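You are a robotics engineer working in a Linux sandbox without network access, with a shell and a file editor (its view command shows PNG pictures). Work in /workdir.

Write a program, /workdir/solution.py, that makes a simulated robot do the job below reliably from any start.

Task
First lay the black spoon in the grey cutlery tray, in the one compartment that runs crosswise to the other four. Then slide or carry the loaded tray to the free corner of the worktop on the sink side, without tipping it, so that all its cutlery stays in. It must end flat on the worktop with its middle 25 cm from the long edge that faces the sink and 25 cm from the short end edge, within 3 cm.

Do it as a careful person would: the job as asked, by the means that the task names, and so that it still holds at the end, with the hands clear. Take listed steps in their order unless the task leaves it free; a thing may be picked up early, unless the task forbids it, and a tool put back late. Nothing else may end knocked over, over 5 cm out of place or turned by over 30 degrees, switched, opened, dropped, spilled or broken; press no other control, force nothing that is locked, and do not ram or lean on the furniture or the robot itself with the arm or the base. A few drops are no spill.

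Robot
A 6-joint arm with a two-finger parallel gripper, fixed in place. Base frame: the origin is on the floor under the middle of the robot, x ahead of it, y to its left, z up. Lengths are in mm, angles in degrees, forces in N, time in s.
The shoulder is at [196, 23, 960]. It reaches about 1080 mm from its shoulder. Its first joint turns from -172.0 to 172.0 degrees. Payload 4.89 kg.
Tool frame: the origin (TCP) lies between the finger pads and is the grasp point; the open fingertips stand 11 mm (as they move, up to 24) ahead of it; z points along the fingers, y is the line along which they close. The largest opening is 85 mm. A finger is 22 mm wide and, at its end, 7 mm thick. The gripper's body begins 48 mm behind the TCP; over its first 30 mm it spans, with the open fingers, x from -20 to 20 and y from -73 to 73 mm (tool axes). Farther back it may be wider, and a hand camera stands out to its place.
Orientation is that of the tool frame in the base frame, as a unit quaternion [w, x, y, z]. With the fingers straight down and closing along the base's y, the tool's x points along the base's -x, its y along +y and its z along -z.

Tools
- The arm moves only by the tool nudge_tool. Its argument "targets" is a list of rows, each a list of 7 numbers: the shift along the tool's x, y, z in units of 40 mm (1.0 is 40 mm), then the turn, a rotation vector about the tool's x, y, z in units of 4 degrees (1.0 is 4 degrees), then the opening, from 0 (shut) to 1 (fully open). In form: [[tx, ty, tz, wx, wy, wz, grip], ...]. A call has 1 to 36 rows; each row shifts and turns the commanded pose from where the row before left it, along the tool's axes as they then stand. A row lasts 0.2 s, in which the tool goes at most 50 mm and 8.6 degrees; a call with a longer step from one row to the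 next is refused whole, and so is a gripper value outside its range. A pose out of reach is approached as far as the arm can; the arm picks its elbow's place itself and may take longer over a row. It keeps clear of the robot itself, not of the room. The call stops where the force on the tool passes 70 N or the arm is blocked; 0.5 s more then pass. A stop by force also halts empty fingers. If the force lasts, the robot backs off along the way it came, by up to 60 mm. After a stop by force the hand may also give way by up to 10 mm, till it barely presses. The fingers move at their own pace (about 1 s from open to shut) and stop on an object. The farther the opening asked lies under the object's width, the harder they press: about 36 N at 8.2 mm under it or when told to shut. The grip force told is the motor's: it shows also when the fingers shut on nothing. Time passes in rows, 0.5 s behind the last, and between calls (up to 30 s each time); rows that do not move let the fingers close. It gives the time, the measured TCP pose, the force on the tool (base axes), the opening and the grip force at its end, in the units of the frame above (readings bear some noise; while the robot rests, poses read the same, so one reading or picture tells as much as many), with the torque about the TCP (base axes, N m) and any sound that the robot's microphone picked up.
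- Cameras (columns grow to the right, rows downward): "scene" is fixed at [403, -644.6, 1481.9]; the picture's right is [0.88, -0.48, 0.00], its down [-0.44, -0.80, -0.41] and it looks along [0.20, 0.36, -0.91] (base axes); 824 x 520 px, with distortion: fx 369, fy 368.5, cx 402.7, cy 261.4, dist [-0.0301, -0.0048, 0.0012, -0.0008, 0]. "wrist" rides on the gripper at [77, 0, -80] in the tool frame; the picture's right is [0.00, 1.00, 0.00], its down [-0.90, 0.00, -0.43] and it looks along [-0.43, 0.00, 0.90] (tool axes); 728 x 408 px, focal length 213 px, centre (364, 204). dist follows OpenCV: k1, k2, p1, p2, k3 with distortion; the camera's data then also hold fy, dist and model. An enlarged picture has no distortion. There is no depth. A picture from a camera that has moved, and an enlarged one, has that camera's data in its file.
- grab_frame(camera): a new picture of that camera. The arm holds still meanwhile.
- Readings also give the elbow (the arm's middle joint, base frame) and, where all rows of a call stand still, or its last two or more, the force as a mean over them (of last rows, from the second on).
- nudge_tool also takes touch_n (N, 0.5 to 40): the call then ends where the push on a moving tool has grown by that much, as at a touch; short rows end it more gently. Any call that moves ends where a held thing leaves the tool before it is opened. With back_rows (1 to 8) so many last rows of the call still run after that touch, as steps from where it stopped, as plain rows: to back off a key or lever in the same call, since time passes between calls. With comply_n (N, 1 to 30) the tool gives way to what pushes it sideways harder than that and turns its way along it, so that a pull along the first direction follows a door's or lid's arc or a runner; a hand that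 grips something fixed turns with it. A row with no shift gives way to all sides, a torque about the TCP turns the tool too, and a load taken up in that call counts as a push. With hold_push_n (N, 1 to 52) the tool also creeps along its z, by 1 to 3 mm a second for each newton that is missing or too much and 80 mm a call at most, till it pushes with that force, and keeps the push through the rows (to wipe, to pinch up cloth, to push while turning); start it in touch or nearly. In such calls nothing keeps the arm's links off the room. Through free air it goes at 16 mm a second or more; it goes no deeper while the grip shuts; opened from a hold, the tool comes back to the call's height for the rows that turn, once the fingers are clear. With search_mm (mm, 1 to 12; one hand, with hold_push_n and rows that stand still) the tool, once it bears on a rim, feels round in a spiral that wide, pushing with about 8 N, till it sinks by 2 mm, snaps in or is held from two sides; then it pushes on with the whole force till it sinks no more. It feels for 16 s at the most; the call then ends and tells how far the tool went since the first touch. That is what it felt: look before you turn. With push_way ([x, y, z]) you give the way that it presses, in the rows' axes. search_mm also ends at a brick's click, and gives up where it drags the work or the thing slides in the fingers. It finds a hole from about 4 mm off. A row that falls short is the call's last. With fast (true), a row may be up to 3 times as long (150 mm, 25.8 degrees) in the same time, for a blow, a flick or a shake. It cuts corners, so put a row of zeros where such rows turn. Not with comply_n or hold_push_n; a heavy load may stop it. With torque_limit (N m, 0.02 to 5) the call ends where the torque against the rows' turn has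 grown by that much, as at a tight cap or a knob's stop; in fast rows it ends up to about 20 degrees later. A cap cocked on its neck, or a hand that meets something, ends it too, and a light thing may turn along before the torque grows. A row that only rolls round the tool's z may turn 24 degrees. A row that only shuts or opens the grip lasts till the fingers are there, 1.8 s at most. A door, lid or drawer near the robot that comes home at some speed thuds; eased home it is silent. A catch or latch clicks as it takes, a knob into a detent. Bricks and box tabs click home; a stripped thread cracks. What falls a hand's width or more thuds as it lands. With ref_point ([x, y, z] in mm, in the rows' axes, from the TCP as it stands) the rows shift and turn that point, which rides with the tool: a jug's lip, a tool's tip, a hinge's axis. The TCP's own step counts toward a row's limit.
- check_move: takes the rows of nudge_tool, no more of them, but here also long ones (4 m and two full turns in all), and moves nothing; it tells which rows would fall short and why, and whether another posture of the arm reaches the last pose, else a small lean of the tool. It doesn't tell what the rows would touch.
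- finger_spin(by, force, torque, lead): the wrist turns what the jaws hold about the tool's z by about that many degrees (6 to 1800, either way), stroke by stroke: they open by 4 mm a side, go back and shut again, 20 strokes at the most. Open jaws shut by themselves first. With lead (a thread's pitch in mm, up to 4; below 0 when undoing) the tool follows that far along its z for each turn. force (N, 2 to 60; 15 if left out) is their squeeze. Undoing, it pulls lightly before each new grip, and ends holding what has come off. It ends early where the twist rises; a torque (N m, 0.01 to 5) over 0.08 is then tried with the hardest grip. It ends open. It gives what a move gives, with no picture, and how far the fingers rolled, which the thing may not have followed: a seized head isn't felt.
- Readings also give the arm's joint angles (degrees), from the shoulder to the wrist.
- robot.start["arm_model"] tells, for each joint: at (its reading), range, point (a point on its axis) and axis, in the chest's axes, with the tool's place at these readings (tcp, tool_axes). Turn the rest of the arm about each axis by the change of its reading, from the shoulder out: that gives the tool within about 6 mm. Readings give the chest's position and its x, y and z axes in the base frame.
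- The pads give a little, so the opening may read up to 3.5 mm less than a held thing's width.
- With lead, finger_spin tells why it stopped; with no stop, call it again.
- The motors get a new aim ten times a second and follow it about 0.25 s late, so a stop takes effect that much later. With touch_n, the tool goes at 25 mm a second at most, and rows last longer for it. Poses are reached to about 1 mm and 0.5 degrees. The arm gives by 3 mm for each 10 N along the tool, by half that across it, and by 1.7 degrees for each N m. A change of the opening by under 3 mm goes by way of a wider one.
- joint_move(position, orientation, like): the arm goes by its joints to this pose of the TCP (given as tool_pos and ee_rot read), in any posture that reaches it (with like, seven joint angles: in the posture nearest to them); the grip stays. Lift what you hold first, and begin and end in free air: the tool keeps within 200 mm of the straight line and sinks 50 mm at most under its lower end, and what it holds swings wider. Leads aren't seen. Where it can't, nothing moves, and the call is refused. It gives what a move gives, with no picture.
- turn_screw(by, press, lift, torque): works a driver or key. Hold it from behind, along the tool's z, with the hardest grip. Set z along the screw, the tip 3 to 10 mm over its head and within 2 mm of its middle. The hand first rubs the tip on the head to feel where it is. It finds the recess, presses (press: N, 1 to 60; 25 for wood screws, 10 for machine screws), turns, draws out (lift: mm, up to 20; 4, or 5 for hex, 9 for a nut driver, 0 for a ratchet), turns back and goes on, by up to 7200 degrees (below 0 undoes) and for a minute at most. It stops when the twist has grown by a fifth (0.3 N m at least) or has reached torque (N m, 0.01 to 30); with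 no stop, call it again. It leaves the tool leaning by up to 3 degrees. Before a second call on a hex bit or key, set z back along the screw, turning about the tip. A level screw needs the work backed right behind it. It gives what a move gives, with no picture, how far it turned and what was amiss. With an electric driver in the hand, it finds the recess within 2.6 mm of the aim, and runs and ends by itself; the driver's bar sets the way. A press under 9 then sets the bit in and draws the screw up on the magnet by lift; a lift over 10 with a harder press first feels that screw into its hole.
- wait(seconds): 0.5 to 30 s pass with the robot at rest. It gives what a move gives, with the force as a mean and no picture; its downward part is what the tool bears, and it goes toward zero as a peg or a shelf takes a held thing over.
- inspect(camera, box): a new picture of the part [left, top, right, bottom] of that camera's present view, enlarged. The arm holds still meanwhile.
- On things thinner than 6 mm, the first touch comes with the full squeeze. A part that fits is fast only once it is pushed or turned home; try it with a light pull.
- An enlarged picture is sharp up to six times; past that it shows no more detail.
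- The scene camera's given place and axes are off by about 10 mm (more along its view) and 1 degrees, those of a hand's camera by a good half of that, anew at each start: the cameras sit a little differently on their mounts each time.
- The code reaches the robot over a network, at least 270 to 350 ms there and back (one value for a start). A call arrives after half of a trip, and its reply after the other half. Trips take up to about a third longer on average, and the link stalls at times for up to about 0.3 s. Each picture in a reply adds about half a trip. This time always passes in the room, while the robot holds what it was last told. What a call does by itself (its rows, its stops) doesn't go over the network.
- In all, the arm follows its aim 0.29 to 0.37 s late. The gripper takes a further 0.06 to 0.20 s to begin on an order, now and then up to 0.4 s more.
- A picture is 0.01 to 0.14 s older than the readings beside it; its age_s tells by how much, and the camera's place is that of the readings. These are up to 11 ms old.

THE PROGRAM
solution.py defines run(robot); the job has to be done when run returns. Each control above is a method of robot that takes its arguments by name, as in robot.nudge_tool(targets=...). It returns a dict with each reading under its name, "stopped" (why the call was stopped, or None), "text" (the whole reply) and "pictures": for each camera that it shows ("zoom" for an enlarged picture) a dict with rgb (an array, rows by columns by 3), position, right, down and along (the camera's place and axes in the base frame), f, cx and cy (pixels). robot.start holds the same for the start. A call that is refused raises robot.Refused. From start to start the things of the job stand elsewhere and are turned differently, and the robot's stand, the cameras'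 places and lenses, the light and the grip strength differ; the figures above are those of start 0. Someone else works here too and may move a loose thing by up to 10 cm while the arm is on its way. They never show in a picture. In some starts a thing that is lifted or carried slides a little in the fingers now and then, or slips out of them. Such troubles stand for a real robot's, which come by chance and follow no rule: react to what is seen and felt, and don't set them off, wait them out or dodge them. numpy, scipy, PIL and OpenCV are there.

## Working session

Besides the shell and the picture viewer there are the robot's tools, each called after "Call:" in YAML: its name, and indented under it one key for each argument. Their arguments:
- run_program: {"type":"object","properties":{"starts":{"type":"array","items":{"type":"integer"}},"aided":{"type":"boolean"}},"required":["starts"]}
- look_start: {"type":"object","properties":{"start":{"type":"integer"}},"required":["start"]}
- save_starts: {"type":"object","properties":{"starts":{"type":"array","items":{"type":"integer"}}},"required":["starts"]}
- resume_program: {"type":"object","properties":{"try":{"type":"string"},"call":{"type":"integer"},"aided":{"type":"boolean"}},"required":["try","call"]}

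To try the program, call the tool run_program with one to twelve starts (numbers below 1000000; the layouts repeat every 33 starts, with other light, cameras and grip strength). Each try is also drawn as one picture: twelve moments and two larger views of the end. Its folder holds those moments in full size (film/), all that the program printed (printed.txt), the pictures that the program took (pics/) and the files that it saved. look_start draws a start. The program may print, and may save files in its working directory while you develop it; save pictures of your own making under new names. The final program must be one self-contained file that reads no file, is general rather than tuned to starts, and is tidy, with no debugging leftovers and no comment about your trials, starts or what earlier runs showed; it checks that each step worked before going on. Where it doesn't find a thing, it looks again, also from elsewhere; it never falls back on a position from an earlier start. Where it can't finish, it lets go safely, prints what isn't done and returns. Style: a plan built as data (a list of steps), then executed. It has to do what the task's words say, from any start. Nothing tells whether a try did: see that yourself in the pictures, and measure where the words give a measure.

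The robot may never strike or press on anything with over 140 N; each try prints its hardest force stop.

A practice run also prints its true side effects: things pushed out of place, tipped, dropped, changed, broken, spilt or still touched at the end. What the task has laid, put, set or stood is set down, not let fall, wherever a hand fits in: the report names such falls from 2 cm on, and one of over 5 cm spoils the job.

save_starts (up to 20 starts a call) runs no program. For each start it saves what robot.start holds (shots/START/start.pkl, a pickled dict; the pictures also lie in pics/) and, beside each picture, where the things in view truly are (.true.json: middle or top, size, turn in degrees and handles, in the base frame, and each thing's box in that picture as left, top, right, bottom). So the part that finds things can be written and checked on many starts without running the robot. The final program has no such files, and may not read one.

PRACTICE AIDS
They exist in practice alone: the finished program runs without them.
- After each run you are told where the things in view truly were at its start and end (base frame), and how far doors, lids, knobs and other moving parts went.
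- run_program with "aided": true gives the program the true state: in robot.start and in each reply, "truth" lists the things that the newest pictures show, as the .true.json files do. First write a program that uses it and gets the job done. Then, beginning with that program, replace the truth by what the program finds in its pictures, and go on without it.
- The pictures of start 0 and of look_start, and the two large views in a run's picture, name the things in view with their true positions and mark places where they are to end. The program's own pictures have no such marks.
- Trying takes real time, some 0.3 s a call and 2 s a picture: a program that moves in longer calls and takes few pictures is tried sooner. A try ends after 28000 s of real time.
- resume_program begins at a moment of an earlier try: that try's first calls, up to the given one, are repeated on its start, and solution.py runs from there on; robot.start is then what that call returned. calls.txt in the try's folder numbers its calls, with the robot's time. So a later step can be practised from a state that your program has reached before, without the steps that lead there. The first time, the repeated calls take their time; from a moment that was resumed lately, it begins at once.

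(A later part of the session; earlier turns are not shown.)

Call:
run_program:
  starts: [192,193,194,195,196,197,198,199,200,201,202]

```text
start 192: the program ran to its end; ended at 372 s after 152 calls; force stops 0; side effects: none; picture: runs/053_start192/film.png
truly, at the start (base frame, mm): black spoon middle [689.0, -602.0, 925.0], turned 174.0 degrees; tray top [751.0, -370.0, 918.0], turned 180.0 degrees; cutlery tray middle [751.0, -232.0, 939.0], turned 180.0 degrees; peninsula worktop top [815.0, -420.0, 914.0], turned 180.0 degrees
truly, at the end (base frame, mm): black spoon middle [644.0, -36.0, 929.0], turned 180.0 degrees; tray top [647.0, -36.0, 918.0], turned 180.0 degrees; cutlery tray middle [648.0, 102.0, 939.0], turned 180.0 degrees; peninsula worktop top [815.0, -420.0, 914.0], turned 180.0 degrees; fork middle [630.0, 135.0, 929.0], turned 90.0 degrees; dessert spoon middle [683.0, 135.0, 927.0], turned 90.0 degrees; fork middle [598.0, 136.0, 929.0], turned 90.0 degrees; kitchen scale tare button middle [954.0, 187.0, 933.0], slid to -0.0 (shut 0.0, open 2.0); plastic board middle [1040.0, -130.0, 919.0], turned -88.0 degrees
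truly, parts that move: kitchen scale tare button slides from 0 (shut) to 2 (open) mm: -0 at the start, -0 to -0 on the way, -0 at the end; curry jar flip lid turns from 0 (shut) to 170 (open) degrees: 152 at the start, 152 to 152 on the way, 152 at the end; curry jar inner flap turns from 0 (shut) to 110 (open) degrees: -0 at the start, -0 to -0 on the way, -0 at the end
Could not grip the spoon: the spoon does not show where it was
Could not carry the spoon to the tray: the spoon is no longer in the hand
Could not grip the spoon: the fingers met something on the way down
Could not grip the spoon: the fingers met something on the way down
Could not grip the spoon: the fingers met something on the way down
The tray's middle is 249 mm from the long edge and 247 mm from the end edge.
Done: the spoon lies in the crosswise compartment and the tray stands at the corner.

start 193: the program ran to its end; ended at 215 s after 81 calls; force stops 0; side effects: none; picture: runs/053_start193/film.png
truly, at the start (base frame, mm): black spoon middle [588.0, -622.0, 925.0], turned 133.0 degrees; tray top [554.0, -447.0, 918.0], turned 180.0 degrees; cutlery tray middle [554.0, -309.0, 939.0], turned 180.0 degrees; peninsula worktop top [765.0, -370.0, 914.0], turned 180.0 degrees; fork middle [504.0, -276.0, 929.0], turned 90.0 degrees; fork middle [536.0, -276.0, 929.0], turned 90.0 degrees; dessert spoon middle [588.0, -276.0, 927.0], turned 90.0 degrees
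truly, at the end (base frame, mm): black spoon middle [593.0, 6.0, 929.0], turned 179.0 degrees; tray top [597.0, 8.0, 918.0], turned 179.0 degrees; cutlery tray middle [599.0, 146.0, 939.0], turned 179.0 degrees; peninsula worktop top [765.0, -370.0, 914.0], turned 180.0 degrees; fork middle [582.0, 180.0, 929.0], turned 89.0 degrees; dessert spoon middle [634.0, 179.0, 927.0], turned 89.0 degrees; fork middle [550.0, 180.0, 929.0], turned 89.0 degrees; plastic board middle [990.0, -80.0, 919.0], turned -88.0 degrees
truly, parts that move: kitchen scale tare button slides from 0 (shut) to 2 (open) mm: -0 at the start, -0 to -0 on the way, -0 at the end
The tray's middle is 251 mm from the long edge and 250 mm from the end edge.
Done: the spoon lies in the crosswise compartment and the tray stands at the corner.

start 194: the program ran to its end; ended at 335 s after 131 calls; force stops 0; side effects: none; picture: runs/053_start194/film.png
truly, at the start (base frame, mm): black spoon middle [542.0, -666.0, 925.0], turned 145.0 degrees; tray top [551.0, -438.0, 918.0], turned 180.0 degrees; cutlery tray middle [551.0, -300.0, 939.0], turned 180.0 degrees; peninsula worktop top [765.0, -370.0, 914.0], turned 180.0 degrees; fork middle [501.0, -267.0, 929.0], turned 90.0 degrees; fork middle [533.0, -267.0, 929.0], turned 90.0 degrees; dessert spoon middle [585.0, -267.0, 927.0], turned 90.0 degrees
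truly, at the end (base frame, mm): black spoon middle [599.0, 7.0, 930.0], turned -180.0 degrees; tray top [599.0, 9.0, 918.0], turned -180.0 degrees; cutlery tray middle [599.0, 147.0, 939.0], turned -180.0 degrees; peninsula worktop top [765.0, -370.0, 914.0], turned 180.0 degrees; dessert spoon middle [632.0, 181.0, 927.0], turned 90.0 degrees; fork middle [580.0, 180.0, 929.0], turned 90.0 degrees; fork middle [548.0, 180.0, 929.0], turned 90.0 degrees; kitchen scale tare button middle [904.0, 130.0, 933.0], slid to -0.0 (shut 0.0, open 2.0); plastic board middle [990.0, -80.0, 919.0], turned -88.0 degrees; kitchen scale middle [990.0, 185.0, 923.0], turned -90.0 degrees
truly, parts that move: kitchen scale tare button slides from 0 (shut) to 2 (open) mm: -0 at the start, -0 to -0 on the way, -0 at the end
Could not grip the spoon: the spoon does not show where it was
Could not carry the spoon to the tray: stopped in row 11: the held thing left the tool; the commanded pose is now the measured one
Could not carry the spoon to the tray: stopped in row 7: the held thing left the tool; the commanded pose is now the measured one
The tray's middle is 248 mm from the long edge and 251 mm from the end edge.
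Done: the spoon lies in the crosswise compartment and the tray stands at the corner.

start 195: the program ran to its end; ended at 203 s after 78 calls; force stops 0; side effects: none; picture: runs/053_start195/film.png
truly, at the start (base frame, mm): black spoon middle [569.0, -622.0, 925.0], turned 123.0 degrees; tray top [639.0, -372.0, 918.0], turned 180.0 degrees; cutlery tray middle [639.0, -234.0, 939.0], turned 180.0 degrees; peninsula worktop top [815.0, -420.0, 914.0], turned 180.0 degrees; fork middle [589.0, -201.0, 929.0], turned 90.0 degrees; fork middle [621.0, -201.0, 929.0], turned 90.0 degrees; dessert spoon middle [673.0, -201.0, 927.0], turned 90.0 degrees
truly, at the end (base frame, mm): black spoon middle [643.0, -39.0, 929.0], turned 178.0 degrees; tray top [646.0, -36.0, 918.0], turned 179.0 degrees; cutlery tray middle [649.0, 102.0, 939.0], turned 179.0 degrees; peninsula worktop top [815.0, -420.0, 914.0], turned 180.0 degrees; fork middle [632.0, 135.0, 929.0], turned 89.0 degrees; dessert spoon middle [684.0, 134.0, 927.0], turned 89.0 degrees; fork middle [600.0, 136.0, 929.0], turned 89.0 degrees; kitchen scale tare button middle [954.0, 175.0, 933.0], slid to -0.0 (shut 0.0, open 2.0); plastic board middle [1040.0, -130.0, 919.0], turned -88.0 degrees
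truly, parts that move: kitchen scale tare button slides from 0 (shut) to 2 (open) mm: -0 at the start, -0 to -0 on the way, -0 at the end
The tray's middle is 251 mm from the long edge and 247 mm from the end edge.
Done: the spoon lies in the crosswise compartment and the tray stands at the corner.

start 196: the program ran to its end; ended at 293 s after 121 calls; force stops 0; side effects: none; picture: runs/053_start196/film.png
truly, at the start (base frame, mm): black spoon middle [413.0, -568.0, 925.0], turned -61.0 degrees; tray top [657.0, -487.0, 918.0], turned 180.0 degrees; cutlery tray middle [657.0, -349.0, 939.0], turned 180.0 degrees; peninsula worktop top [765.0, -470.0, 914.0], turned 180.0 degrees; fork middle [607.0, -316.0, 929.0], turned 90.0 degrees; fork middle [639.0, -316.0, 929.0], turned 90.0 degrees
truly, at the end (base frame, mm): black spoon middle [598.0, -92.0, 929.0], turned 0.0 degrees; tray top [600.0, -87.0, 918.0], turned 180.0 degrees; cutlery tray middle [601.0, 51.0, 939.0], turned 180.0 degrees; peninsula worktop top [765.0, -470.0, 914.0], turned 180.0 degrees; fork middle [583.0, 84.0, 929.0], turned 90.0 degrees; dessert spoon middle [635.0, 84.0, 927.0], turned 90.0 degrees; fork middle [551.0, 84.0, 929.0], turned 90.0 degrees; plastic board middle [990.0, -180.0, 919.0], turned -88.0 degrees; kitchen scale tare button middle [978.0, 65.0, 933.0], slid to -0.0 (shut 0.0, open 2.0)
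truly, parts that move: curry jar flip lid turns from 0 (shut) to 170 (open) degrees: 152 at the start, 152 to 152 on the way, 152 at the end; curry jar inner flap turns from 0 (shut) to 110 (open) degrees: -0 at the start, -0 to -0 on the way, -0 at the end; kitchen scale tare button slides from 0 (shut) to 2 (open) mm: -0 at the start, -0 to -0 on the way, -0 at the end
Could not carry the spoon to the tray: stopped in row 1: the held thing left the tool; the commanded pose is now the measured one
Could not carry the spoon to the tray: stopped in row 6: the held thing left the tool; the commanded pose is now the measured one
The tray's middle is 250 mm from the long edge and 248 mm from the end edge.
Done: the spoon lies in the crosswise compartment and the tray stands at the corner.

start 197: the program ran to its end; ended at 213 s after 77 calls; force stops 0; side effects: none; picture: runs/053_start197/film.png
truly, at the start (base frame, mm): black spoon middle [537.0, -718.0, 925.0], turned 66.0 degrees; tray top [717.0, -436.0, 918.0], turned 180.0 degrees; cutlery tray middle [717.0, -298.0, 939.0], turned 180.0 degrees; peninsula worktop top [815.0, -420.0, 914.0], turned 180.0 degrees; fork middle [699.0, -265.0, 929.0], turned 90.0 degrees; dessert spoon middle [751.0, -265.0, 927.0], turned 90.0 degrees
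truly, at the end (base frame, mm): black spoon middle [645.0, -38.0, 929.0], turned -1.0 degrees; tray top [647.0, -36.0, 918.0], turned 179.0 degrees; cutlery tray middle [650.0, 102.0, 939.0], turned 179.0 degrees; peninsula worktop top [815.0, -420.0, 914.0], turned 180.0 degrees; fork middle [632.0, 135.0, 929.0], turned 89.0 degrees; dessert spoon middle [684.0, 134.0, 927.0], turned 89.0 degrees; fork middle [600.0, 136.0, 929.0], turned 89.0 degrees; plastic board middle [1040.0, -130.0, 919.0], turned -88.0 degrees
truly, parts that move: kitchen scale tare button slides from 0 (shut) to 2 (open) mm: -0 at the start, -0 to -0 on the way, -0 at the end; curry jar inner flap turns from 0 (shut) to 110 (open) degrees: -0 at the start, -0 to -0 on the way, -0 at the end; curry jar flip lid turns from 0 (shut) to 170 (open) degrees: 152 at the start, 152 to 152 on the way, 152 at the end
The tray's middle is 251 mm from the long edge and 246 mm from the end edge.
Done: the spoon lies in the crosswise compartment and the tray stands at the corner.

start 198: the program ran to its end; ended at 197 s after 76 calls; force stops 0; side effects: none; picture: runs/053_start198/film.png
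truly, at the start (base frame, mm): black spoon middle [549.0, -567.0, 925.0], turned 11.0 degrees; tray top [672.0, -422.0, 918.0], turned 180.0 degrees; cutlery tray middle [672.0, -284.0, 939.0], turned 180.0 degrees; peninsula worktop top [815.0, -420.0, 914.0], turned 180.0 degrees; fork middle [622.0, -251.0, 929.0], turned 90.0 degrees; fork middle [654.0, -251.0, 929.0], turned 90.0 degrees; dessert spoon middle [706.0, -251.0, 927.0], turned 90.0 degrees
truly, at the end (base frame, mm): black spoon middle [646.0, -40.0, 929.0], turned 0.0 degrees; tray top [645.0, -40.0, 918.0], turned -180.0 degrees; cutlery tray middle [644.0, 98.0, 939.0], turned -180.0 degrees; peninsula worktop top [815.0, -420.0, 914.0], turned 180.0 degrees; dessert spoon middle [676.0, 132.0, 927.0], turned 90.0 degrees; fork middle [626.0, 131.0, 929.0], turned 90.0 degrees; fork middle [594.0, 131.0, 929.0], turned 90.0 degrees; plastic board middle [1040.0, -130.0, 919.0], turned -88.0 degrees
truly, parts that move: kitchen scale tare button slides from 0 (shut) to 2 (open) mm: -0 at the start, -0 to -0 on the way, -0 at the end; curry jar flip lid turns from 0 (shut) to 170 (open) degrees: 152 at the start, 152 to 152 on the way, 152 at the end
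The tray's middle is 245 mm from the long edge and 250 mm from the end edge.
Done: the spoon lies in the crosswise compartment and the tray stands at the corner.

start 199: the program ran to its end; ended at 200 s after 77 calls; force stops 0; side effects: none; picture: runs/053_start199/film.png
truly, at the start (base frame, mm): black spoon middle [599.0, -540.0, 925.0], turned -46.0 degrees; tray top [589.0, -390.0, 918.0], turned 180.0 degrees; cutlery tray middle [589.0, -252.0, 939.0], turned 180.0 degrees; peninsula worktop top [765.0, -370.0, 914.0], turned 180.0 degrees; fork middle [539.0, -219.0, 929.0], turned 90.0 degrees; fork middle [571.0, -219.0, 929.0], turned 90.0 degrees; dessert spoon middle [623.0, -219.0, 927.0], turned 90.0 degrees
truly, at the end (base frame, mm): black spoon middle [599.0, 7.0, 929.0], turned 0.0 degrees; tray top [598.0, 9.0, 918.0], turned 180.0 degrees; cutlery tray middle [599.0, 147.0, 939.0], turned 180.0 degrees; peninsula worktop top [765.0, -370.0, 914.0], turned 180.0 degrees; fork middle [581.0, 180.0, 929.0], turned 90.0 degrees; dessert spoon middle [634.0, 180.0, 927.0], turned 90.0 degrees; fork middle [549.0, 180.0, 929.0], turned 90.0 degrees; kitchen scale tare button middle [904.0, 191.0, 933.0], slid to -0.0 (shut 0.0, open 2.0); plastic board middle [990.0, -80.0, 919.0], turned -88.0 degrees
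truly, parts that move: kitchen scale tare button slides from 0 (shut) to 2 (open) mm: -0 at the start, -0 to -0 on the way, -0 at the end
The tray's middle is 250 mm from the long edge and 252 mm from the end edge.
Done: the spoon lies in the crosswise compartment and the tray stands at the corner.

start 200: the program ran to its end; ended at 219 s after 80 calls; force stops 0; side effects: none; picture: runs/053_start200/film.png
truly, at the start (base frame, mm): black spoon middle [636.0, -588.0, 925.0], turned 63.0 degrees; tray top [518.0, -393.0, 918.0], turned 180.0 degrees; cutlery tray middle [518.0, -255.0, 939.0], turned 180.0 degrees; peninsula worktop top [715.0, -370.0, 914.0], turned 180.0 degrees; dessert spoon middle [552.0, -222.0, 927.0], turned 90.0 degrees; fork middle [500.0, -222.0, 929.0], turned 90.0 degrees; fork middle [468.0, -222.0, 929.0], turned 90.0 degrees
truly, at the end (base frame, mm): black spoon middle [541.0, 12.0, 929.0], turned 0.0 degrees; tray top [545.0, 13.0, 918.0], turned -180.0 degrees; cutlery tray middle [544.0, 151.0, 939.0], turned -180.0 degrees; peninsula worktop top [715.0, -370.0, 914.0], turned 180.0 degrees; fork middle [526.0, 184.0, 929.0], turned 90.0 degrees; dessert spoon middle [579.0, 184.0, 927.0], turned 90.0 degrees; fork middle [494.0, 184.0, 929.0], turned 90.0 degrees; plastic board middle [940.0, -80.0, 919.0], turned -88.0 degrees
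truly, parts that move: curry jar flip lid turns from 0 (shut) to 170 (open) degrees: 152 at the start, 152 to 152 on the way, 152 at the end
The tray's middle is 246 mm from the long edge and 248 mm from the end edge.
Done: the spoon lies in the crosswise compartment and the tray stands at the corner.

start 201: the program ran to its end; ended at 274 s after 99 calls; force stops 0; side effects: none; picture: runs/053_start201/film.png
truly, at the start (base frame, mm): black spoon middle [506.0, -703.0, 925.0], turned 48.0 degrees; tray top [579.0, -515.0, 918.0], turned 180.0 degrees; cutlery tray middle [579.0, -377.0, 939.0], turned 180.0 degrees; peninsula worktop top [815.0, -470.0, 914.0], turned 180.0 degrees; fork middle [529.0, -344.0, 929.0], turned 90.0 degrees
truly, at the end (base frame, mm): black spoon middle [643.0, -89.0, 929.0], turned -1.0 degrees; tray top [648.0, -88.0, 918.0], turned 180.0 degrees; cutlery tray middle [649.0, 50.0, 939.0], turned 180.0 degrees; peninsula worktop top [815.0, -470.0, 914.0], turned 180.0 degrees; fork middle [631.0, 83.0, 929.0], turned 90.0 degrees; dessert spoon middle [683.0, 83.0, 927.0], turned 90.0 degrees; fork middle [599.0, 83.0, 929.0], turned 90.0 degrees; plastic board middle [1040.0, -180.0, 919.0], turned -88.0 degrees; kitchen scale middle [1040.0, 86.0, 923.0], turned -90.0 degrees
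truly, parts that move: kitchen scale tare button slides from 0 (shut) to 2 (open) mm: -0 at the start, -0 to -0 on the way, -0 at the end
Could not grip the spoon: the spoon does not show where it was
The tray's middle is 250 mm from the long edge and 249 mm from the end edge.
Done: the spoon lies in the crosswise compartment and the tray stands at the corner.

start 202: the program ran to its end; ended at 204 s after 79 calls; force stops 0; side effects: none; picture: runs/053_start202/film.png
truly, at the start (base frame, mm): black spoon middle [686.0, -694.0, 925.0], turned -6.0 degrees; tray top [663.0, -395.0, 918.0], turned 180.0 degrees; cutlery tray middle [663.0, -257.0, 939.0], turned 180.0 degrees; peninsula worktop top [815.0, -420.0, 914.0], turned 180.0 degrees; fork middle [613.0, -224.0, 929.0], turned 90.0 degrees; fork middle [645.0, -224.0, 929.0], turned 90.0 degrees
truly, at the end (base frame, mm): black spoon middle [645.0, -37.0, 929.0], turned 1.0 degrees; tray top [648.0, -39.0, 918.0], turned -180.0 degrees; cutlery tray middle [647.0, 99.0, 939.0], turned -180.0 degrees; peninsula worktop top [815.0, -420.0, 914.0], turned 180.0 degrees; fork middle [629.0, 132.0, 929.0], turned 90.0 degrees; dessert spoon middle [682.0, 132.0, 927.0], turned 90.0 degrees; fork middle [597.0, 132.0, 929.0], turned 90.0 degrees; plastic board middle [1040.0, -130.0, 919.0], turned -88.0 degrees
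The tray's middle is 248 mm from the long edge and 250 mm from the end edge.
Done: the spoon lies in the crosswise compartment and the tray stands at the corner.
```

View /workdir/runs/053_start192/film.png

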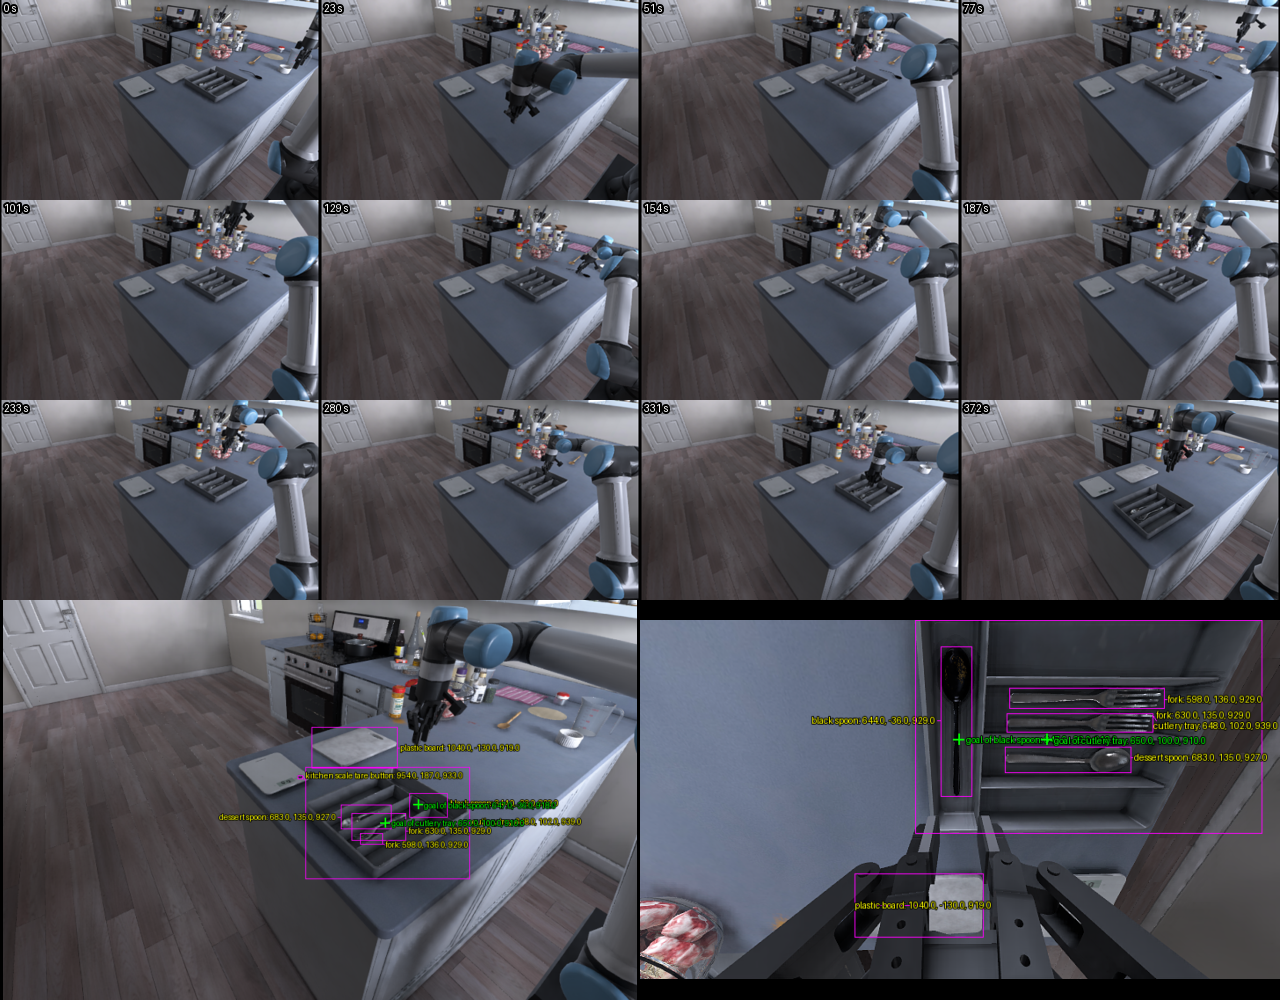

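Call:
run_program:
  starts: [203,204,205,206,207,208,209,210,211,212,213]

```text
start 203: the program ran to its end; ended at 209 s after 79 calls; force stops 0; side effects: none; picture: runs/054_start203/film.png
truly, at the start (base frame, mm): black spoon middle [408.0, -690.0, 925.0], turned 98.0 degrees; tray top [579.0, -411.0, 918.0], turned 180.0 degrees; cutlery tray middle [579.0, -273.0, 939.0], turned 180.0 degrees; fork middle [529.0, -240.0, 929.0], turned 90.0 degrees; fork middle [561.0, -240.0, 929.0], turned 90.0 degrees; dessert spoon middle [613.0, -240.0, 927.0], turned 90.0 degrees
truly, at the end (base frame, mm): black spoon middle [598.0, -39.0, 929.0], turned 179.0 degrees; tray top [599.0, -40.0, 918.0], turned 180.0 degrees; cutlery tray middle [599.0, 98.0, 939.0], turned 180.0 degrees; peninsula worktop top [765.0, -420.0, 914.0], turned 180.0 degrees; fork middle [581.0, 131.0, 929.0], turned 90.0 degrees; dessert spoon middle [633.0, 131.0, 927.0], turned 90.0 degrees; fork middle [549.0, 131.0, 929.0], turned 90.0 degrees; kitchen scale tare button middle [904.0, 159.0, 933.0], slid to -0.0 (shut 0.0, open 2.0); plastic board middle [990.0, -130.0, 919.0], turned -88.0 degrees
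truly, parts that move: kitchen scale tare button slides from 0 (shut) to 2 (open) mm: -0 at the start, -0 to -0 on the way, -0 at the end
The tray's middle is 248 mm from the long edge and 248 mm from the end edge.
Done: the spoon lies in the crosswise compartment and the tray stands at the corner.

start 204: the program ran to its end; ended at 243 s after 95 calls; force stops 0; side effects: none; picture: runs/054_start204/film.png
truly, at the start (base frame, mm): black spoon middle [514.0, -595.0, 925.0], turned 174.0 degrees; tray top [664.0, -362.0, 918.0], turned 180.0 degrees; cutlery tray middle [664.0, -224.0, 939.0], turned 180.0 degrees; peninsula worktop top [765.0, -370.0, 914.0], turned 180.0 degrees
truly, at the end (base frame, mm): black spoon middle [598.0, 12.0, 929.0], turned -180.0 degrees; tray top [599.0, 14.0, 918.0], turned 180.0 degrees; cutlery tray middle [599.0, 152.0, 939.0], turned 180.0 degrees; peninsula worktop top [765.0, -370.0, 914.0], turned 180.0 degrees; dessert spoon middle [634.0, 185.0, 927.0], turned 90.0 degrees; fork middle [581.0, 185.0, 929.0], turned 90.0 degrees; fork middle [549.0, 185.0, 929.0], turned 90.0 degrees; kitchen scale tare button middle [974.0, 165.0, 933.0], slid to -0.0 (shut 0.0, open 2.0); plastic board middle [990.0, -80.0, 919.0], turned -88.0 degrees
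truly, parts that move: kitchen scale tare button slides from 0 (shut) to 2 (open) mm: -0 at the start, -0 to -0 on the way, -0 at the end
Could not grip the spoon: the spoon does not show where it was
The tray's middle is 250 mm from the long edge and 248 mm from the end edge.
Done: the spoon lies in the crosswise compartment and the tray stands at the corner.

start 205: the program ran to its end; ended at 216 s after 80 calls; force stops 0; side effects: none; picture: runs/054_start205/film.png
truly, at the start (base frame, mm): black spoon middle [495.0, -768.0, 925.0], turned 14.0 degrees; tray top [440.0, -612.0, 918.0], turned 180.0 degrees; cutlery tray middle [440.0, -474.0, 939.0], turned 180.0 degrees; peninsula worktop top [715.0, -420.0, 914.0], turned 180.0 degrees; dessert spoon middle [474.0, -441.0, 927.0], turned 90.0 degrees; kitchen scale tare button middle [777.0, 115.0, 933.0], slid to -0.0 (shut 0.0, open 2.0); fork middle [422.0, -441.0, 929.0], turned 90.0 degrees
truly, at the end (base frame, mm): black spoon middle [547.0, -42.0, 929.0], turned 1.0 degrees; tray top [549.0, -41.0, 918.0], turned 180.0 degrees; cutlery tray middle [549.0, 97.0, 939.0], turned 180.0 degrees; peninsula worktop top [715.0, -420.0, 914.0], turned 180.0 degrees; fork middle [531.0, 131.0, 929.0], turned 90.0 degrees; dessert spoon middle [583.0, 130.0, 927.0], turned 90.0 degrees; fork middle [499.0, 131.0, 929.0], turned 90.0 degrees; kitchen scale tare button middle [777.0, 115.0, 933.0], slid to -0.0 (shut 0.0, open 2.0); kitchen scale middle [863.0, 170.0, 923.0], turned -90.0 degrees; plastic board middle [940.0, -130.0, 919.0], turned -88.0 degrees
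truly, parts that move: kitchen scale tare button slides from 0 (shut) to 2 (open) mm: -0 at the start, -0 to -0 on the way, -0 at the end
The tray's middle is 248 mm from the long edge and 250 mm from the end edge.
Done: the spoon lies in the crosswise compartment and the tray stands at the corner.

start 206: the program ran to its end; ended at 220 s after 79 calls; force stops 0; side effects: none; picture: runs/054_start206/film.png
truly, at the start (base frame, mm): black spoon middle [540.0, -731.0, 925.0], turned 53.0 degrees; tray top [557.0, -402.0, 918.0], turned 180.0 degrees; cutlery tray middle [557.0, -264.0, 939.0], turned 180.0 degrees; peninsula worktop top [765.0, -420.0, 914.0], turned 180.0 degrees; fork middle [539.0, -231.0, 929.0], turned 90.0 degrees; dessert spoon middle [591.0, -231.0, 927.0], turned 90.0 degrees
truly, at the end (base frame, mm): black spoon middle [599.0, -40.0, 929.0], turned 1.0 degrees; tray top [599.0, -38.0, 918.0], turned 180.0 degrees; cutlery tray middle [599.0, 100.0, 939.0], turned 180.0 degrees; peninsula worktop top [765.0, -420.0, 914.0], turned 180.0 degrees; dessert spoon middle [634.0, 133.0, 927.0], turned 90.0 degrees; fork middle [581.0, 133.0, 929.0], turned 90.0 degrees; fork middle [549.0, 133.0, 929.0], turned 90.0 degrees; plastic board middle [990.0, -130.0, 919.0], turned -88.0 degrees
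truly, parts that move: kitchen scale tare button slides from 0 (shut) to 2 (open) mm: -0 at the start, -0 to -0 on the way, -0 at the end
The tray's middle is 249 mm from the long edge and 248 mm from the end edge.
Done: the spoon lies in the crosswise compartment and the tray stands at the corner.

start 207: the program ran to its end; ended at 247 s after 98 calls; force stops 0; side effects: none; picture: runs/054_start207/film.png
truly, at the start (base frame, mm): black spoon middle [546.0, -526.0, 925.0], turned -162.0 degrees; tray top [564.0, -338.0, 918.0], turned 180.0 degrees; cutlery tray middle [564.0, -200.0, 939.0], turned 180.0 degrees; peninsula worktop top [715.0, -370.0, 914.0], turned 180.0 degrees; fork middle [514.0, -167.0, 929.0], turned 90.0 degrees; fork middle [546.0, -167.0, 929.0], turned 90.0 degrees; dessert spoon middle [598.0, -167.0, 927.0], turned 90.0 degrees
truly, at the end (base frame, mm): black spoon middle [549.0, 7.0, 930.0], turned 179.0 degrees; tray top [548.0, 9.0, 918.0], turned 180.0 degrees; cutlery tray middle [549.0, 147.0, 939.0], turned 180.0 degrees; peninsula worktop top [715.0, -370.0, 914.0], turned 180.0 degrees; dessert spoon middle [583.0, 180.0, 927.0], turned 90.0 degrees; fork middle [531.0, 180.0, 929.0], turned 90.0 degrees; fork middle [499.0, 180.0, 929.0], turned 90.0 degrees; plastic board middle [940.0, -80.0, 919.0], turned -88.0 degrees
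truly, parts that move: curry jar flip lid turns from 0 (shut) to 170 (open) degrees: 152 at the start, 152 to 152 on the way, 152 at the end; curry jar inner flap turns from 0 (shut) to 110 (open) degrees: -0 at the start, -0 to -0 on the way, -0 at the end
Could not carry the spoon to the tray: stopped in row 6: the held thing left the tool; the commanded pose is now the measured one
The tray's middle is 248 mm from the long edge and 249 mm from the end edge.
Done: the spoon lies in the crosswise compartment and the tray stands at the corner.

start 208: the program ran to its end; ended at 223 s after 84 calls; force stops 0; side effects: none; picture: runs/054_start208/film.png
truly, at the start (base frame, mm): black spoon middle [650.0, -639.0, 925.0], turned -160.0 degrees; tray top [669.0, -515.0, 918.0], turned 180.0 degrees; cutlery tray middle [669.0, -377.0, 939.0], turned 180.0 degrees; peninsula worktop top [715.0, -470.0, 914.0], turned 180.0 degrees
truly, at the end (base frame, mm): black spoon middle [547.0, -90.0, 929.0], turned 178.0 degrees; tray top [550.0, -92.0, 918.0], turned -180.0 degrees; cutlery tray middle [549.0, 46.0, 939.0], turned -180.0 degrees; peninsula worktop top [715.0, -470.0, 914.0], turned 180.0 degrees; fork middle [531.0, 79.0, 929.0], turned 90.0 degrees; dessert spoon middle [583.0, 80.0, 927.0], turned 90.0 degrees; fork middle [499.0, 79.0, 929.0], turned 90.0 degrees; kitchen scale tare button middle [854.0, 103.0, 933.0], slid to -0.0 (shut 0.0, open 2.0); plastic board middle [940.0, -180.0, 919.0], turned -88.0 degrees
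truly, parts that move: kitchen scale tare button slides from 0 (shut) to 2 (open) mm: -0 at the start, -0 to -0 on the way, -0 at the end; curry jar inner flap turns from 0 (shut) to 110 (open) degrees: -0 at the start, -0 to -0 on the way, -0 at the end; curry jar flip lid turns from 0 (shut) to 170 (open) degrees: 152 at the start, 152 to 152 on the way, 152 at the end
The tray's middle is 249 mm from the long edge and 250 mm from the end edge.
Done: the spoon lies in the crosswise compartment and the tray stands at the corner.

start 209: the program ran to its end; ended at 212 s after 79 calls; force stops 0; side effects: none; picture: runs/054_start209/film.png
truly, at the start (base frame, mm): black spoon middle [405.0, -763.0, 925.0], turned -92.0 degrees; tray top [613.0, -531.0, 918.0], turned 180.0 degrees; cutlery tray middle [613.0, -393.0, 939.0], turned 180.0 degrees; peninsula worktop top [765.0, -470.0, 914.0], turned 180.0 degrees
truly, at the end (base frame, mm): black spoon middle [598.0, -88.0, 929.0], turned 180.0 degrees; tray top [598.0, -87.0, 918.0], turned -180.0 degrees; cutlery tray middle [598.0, 51.0, 939.0], turned -180.0 degrees; peninsula worktop top [765.0, -470.0, 914.0], turned 180.0 degrees; dessert spoon middle [632.0, 84.0, 927.0], turned 90.0 degrees; fork middle [580.0, 84.0, 929.0], turned 90.0 degrees; fork middle [548.0, 83.0, 929.0], turned 90.0 degrees; kitchen scale tare button middle [829.0, 65.0, 933.0], slid to -0.0 (shut 0.0, open 2.0); kitchen scale middle [915.0, 120.0, 923.0], turned -90.0 degrees; plastic board middle [990.0, -180.0, 919.0], turned -88.0 degrees
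truly, parts that move: kitchen scale tare button slides from 0 (shut) to 2 (open) mm: -0 at the start, -0 to -0 on the way, -0 at the end
The tray's middle is 249 mm from the long edge and 249 mm from the end edge.
Done: the spoon lies in the crosswise compartment and the tray stands at the corner.

start 210: the program ran to its end; ended at 219 s after 82 calls; force stops 0; side effects: none; picture: runs/054_start210/film.png
truly, at the start (base frame, mm): black spoon middle [547.0, -641.0, 925.0], turned -49.0 degrees; tray top [654.0, -360.0, 918.0], turned 180.0 degrees; cutlery tray middle [654.0, -222.0, 939.0], turned 180.0 degrees; peninsula worktop top [715.0, -420.0, 914.0], turned 180.0 degrees
truly, at the end (base frame, mm): black spoon middle [550.0, -41.0, 929.0], turned -1.0 degrees; tray top [548.0, -38.0, 918.0], turned 179.0 degrees; cutlery tray middle [551.0, 100.0, 939.0], turned 179.0 degrees; peninsula worktop top [715.0, -420.0, 914.0], turned 180.0 degrees; dessert spoon middle [586.0, 133.0, 927.0], turned 89.0 degrees; fork middle [533.0, 134.0, 929.0], turned 89.0 degrees; fork middle [501.0, 134.0, 929.0], turned 89.0 degrees; plastic board middle [940.0, -130.0, 919.0], turned -88.0 degrees; kitchen scale tare button middle [954.0, 115.0, 933.0], slid to -0.0 (shut 0.0, open 2.0)
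truly, parts that move: curry jar flip lid turns from 0 (shut) to 170 (open) degrees: 152 at the start, 152 to 152 on the way, 152 at the end; kitchen scale tare button slides from 0 (shut) to 2 (open) mm: -0 at the start, -0 to -0 on the way, -0 at the end
The tray's middle is 251 mm from the long edge and 248 mm from the end edge.
Done: the spoon lies in the crosswise compartment and the tray stands at the corner.

start 211: the program ran to its end; ended at 213 s after 81 calls; force stops 0; side effects: none; picture: runs/054_start211/film.png
truly, at the start (base frame, mm): black spoon middle [480.0, -624.0, 925.0], turned 157.0 degrees; tray top [619.0, -462.0, 918.0], turned 180.0 degrees; cutlery tray middle [619.0, -324.0, 939.0], turned 180.0 degrees; peninsula worktop top [765.0, -370.0, 914.0], turned 180.0 degrees; fork middle [569.0, -291.0, 929.0], turned 90.0 degrees; fork middle [601.0, -291.0, 929.0], turned 90.0 degrees; dessert spoon middle [653.0, -291.0, 927.0], turned 90.0 degrees
truly, at the end (base frame, mm): black spoon middle [594.0, 9.0, 929.0], turned -180.0 degrees; tray top [596.0, 12.0, 918.0], turned 180.0 degrees; cutlery tray middle [597.0, 150.0, 939.0], turned 180.0 degrees; peninsula worktop top [765.0, -370.0, 914.0], turned 180.0 degrees; fork middle [579.0, 183.0, 929.0], turned 90.0 degrees; dessert spoon middle [632.0, 183.0, 927.0], turned 90.0 degrees; fork middle [547.0, 183.0, 929.0], turned 90.0 degrees; plastic board middle [990.0, -80.0, 919.0], turned -88.0 degrees
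truly, parts that move: kitchen scale tare button slides from 0 (shut) to 2 (open) mm: -0 at the start, -0 to -0 on the way, -0 at the end; curry jar flip lid turns from 0 (shut) to 170 (open) degrees: 152 at the start, 152 to 152 on the way, 152 at the end
The tray's middle is 248 mm from the long edge and 249 mm from the end edge.
Done: the spoon lies in the crosswise compartment and the tray stands at the corner.

start 212: the program ran to its end; ended at 203 s after 79 calls; force stops 0; side effects: none; picture: runs/054_start212/film.png
truly, at the start (base frame, mm): black spoon middle [519.0, -617.0, 925.0], turned -71.0 degrees; tray top [654.0, -425.0, 918.0], turned 180.0 degrees; cutlery tray middle [654.0, -287.0, 939.0], turned 180.0 degrees; peninsula worktop top [715.0, -470.0, 914.0], turned 180.0 degrees; fork middle [604.0, -254.0, 929.0], turned 90.0 degrees; fork middle [636.0, -254.0, 929.0], turned 90.0 degrees
truly, at the end (base frame, mm): black spoon middle [551.0, -91.0, 929.0], turned -1.0 degrees; tray top [549.0, -90.0, 918.0], turned 179.0 degrees; cutlery tray middle [551.0, 48.0, 939.0], turned 179.0 degrees; peninsula worktop top [715.0, -470.0, 914.0], turned 180.0 degrees; dessert spoon middle [586.0, 80.0, 927.0], turned 89.0 degrees; fork middle [534.0, 81.0, 929.0], turned 89.0 degrees; fork middle [502.0, 81.0, 929.0], turned 89.0 degrees; plastic board middle [940.0, -180.0, 919.0], turned -88.0 degrees
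truly, parts that move: kitchen scale tare button slides from 0 (shut) to 2 (open) mm: -0 at the start, -0 to -0 on the way, -0 at the end; curry jar flip lid turns from 0 (shut) to 170 (open) degrees: 152 at the start, 152 to 152 on the way, 152 at the end; curry jar inner flap turns from 0 (shut) to 110 (open) degrees: -0 at the start, -0 to -0 on the way, -0 at the end
The tray's middle is 252 mm from the long edge and 251 mm from the end edge.
Done: the spoon lies in the crosswise compartment and the tray stands at the corner.

start 213: the program ran to its end; ended at 196 s after 76 calls; force stops 0; side effects: none; picture: runs/054_start213/film.png
truly, at the start (base frame, mm): black spoon middle [649.0, -608.0, 925.0], turned -16.0 degrees; tray top [679.0, -504.0, 918.0], turned 180.0 degrees; cutlery tray middle [679.0, -366.0, 939.0], turned 180.0 degrees; peninsula worktop top [815.0, -470.0, 914.0], turned 180.0 degrees; fork middle [629.0, -333.0, 929.0], turned 90.0 degrees; fork middle [661.0, -333.0, 929.0], turned 90.0 degrees
truly, at the end (base frame, mm): black spoon middle [649.0, -91.0, 929.0], turned 0.0 degrees; tray top [650.0, -89.0, 918.0], turned -180.0 degrees; cutlery tray middle [650.0, 49.0, 939.0], turned -180.0 degrees; peninsula worktop top [815.0, -470.0, 914.0], turned 180.0 degrees; fork middle [632.0, 82.0, 929.0], turned 90.0 degrees; dessert spoon middle [684.0, 83.0, 927.0], turned 90.0 degrees; fork middle [600.0, 82.0, 929.0], turned 90.0 degrees; kitchen scale tare button middle [915.0, 65.0, 933.0], slid to -0.0 (shut 0.0, open 2.0); plastic board middle [1040.0, -180.0, 919.0], turned -88.0 degrees; kitchen scale middle [1001.0, 120.0, 923.0], turned -90.0 degrees
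truly, parts that move: kitchen scale tare button slides from 0 (shut) to 2 (open) mm: -0 at the start, -0 to -0 on the way, -0 at the end
The tray's middle is 249 mm from the long edge and 249 mm from the end edge.
Done: the spoon lies in the crosswise compartment and the tray stands at the corner.
```

```bash
cd /workdir; ls runs/053_start192/pics | grep -v json | tr '\n' ' '; echo; awk '$2>125 && $2<290' runs/053_start192/calls.txt | tr '\n' ';' | sed 's/ s nudge_tool/n/g; s/ s grab_frame/G/g'
```

```text
000_scene.png 000_wrist.png 005_wrist.png 013_wrist.png 016_wrist.png 019_wrist.png 021_wrist.png 024_wrist.png 026_wrist.png 029_wrist.png 032_wrist.png 034_wrist.png 037_wrist.png 039_wrist.png 042_wrist.png 046_wrist.png 049_wrist.png 051_wrist.png 054_wrist.png 056_wrist.png 060_wrist.png 064_wrist.png 070_wrist.png 073_wrist.png 076_wrist.png 079_wrist.png 081_wrist.png 085_wrist.png 091_wrist.png 093_wrist.png 096_wrist.png 098_wrist.png 102_wrist.png 108_wrist.png 110_wrist.png 112_wrist.png 114_wrist.png 118_wrist.png 125_wrist.png 127_wrist.png 129_wrist.png 131_wrist.png 135_wrist.png 139_wrist.png 147_wrist.png 149_wrist.png 152_wrist.png 154_wrist.png 156_wrist.png 160_wrist.png 164_wrist.png 175_wrist.png 177_wrist.png 179_wrist.png 181_wrist.png 184_wrist.png 
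48 128.8n;49 129.2G;50 131.7n;51 134.0n;52 137.0n;53 138.9n;54 139.3G;55 141.6n;56 144.3n;57 144.7G;58 148.4n;59 148.8G;60 153.8n;61 154.1G;62 156.1n;63 156.5G;64 166.3n;65 168.3n;66 168.6G;67 170.4n;68 174.4n;69 176.4n;70 179.2n;71 179.5G;72 181.9n;73 182.3G;74 186.4n;75 186.8G;76 188.8n;77 189.2G;78 198.8n;79 200.7n;80 201.1G;81 202.9n;82 206.7n;83 208.7n;84 211.4n;85 211.8G;86 214.0n;87 214.4G;88 218.5n;89 218.9G;90 220.8n;91 221.2G;92 232.5n;93 234.5n;94 234.8G;95 236.6n;96 238.2n;97 242.0n;98 244.0n;99 246.7n;100 247.1G;101 249.3n;102 249.8G;103 253.8n;104 254.2G;105 256.2n;106 256.5G;107 265.0n;108 266.9n;109 267.3G;110 269.1n;111 270.7n;112 275.7n;113 276.0G;114 278.3n;115 279.9n;116 283.2n;117 285.1n;118 287.2n;119 289.9n;
```

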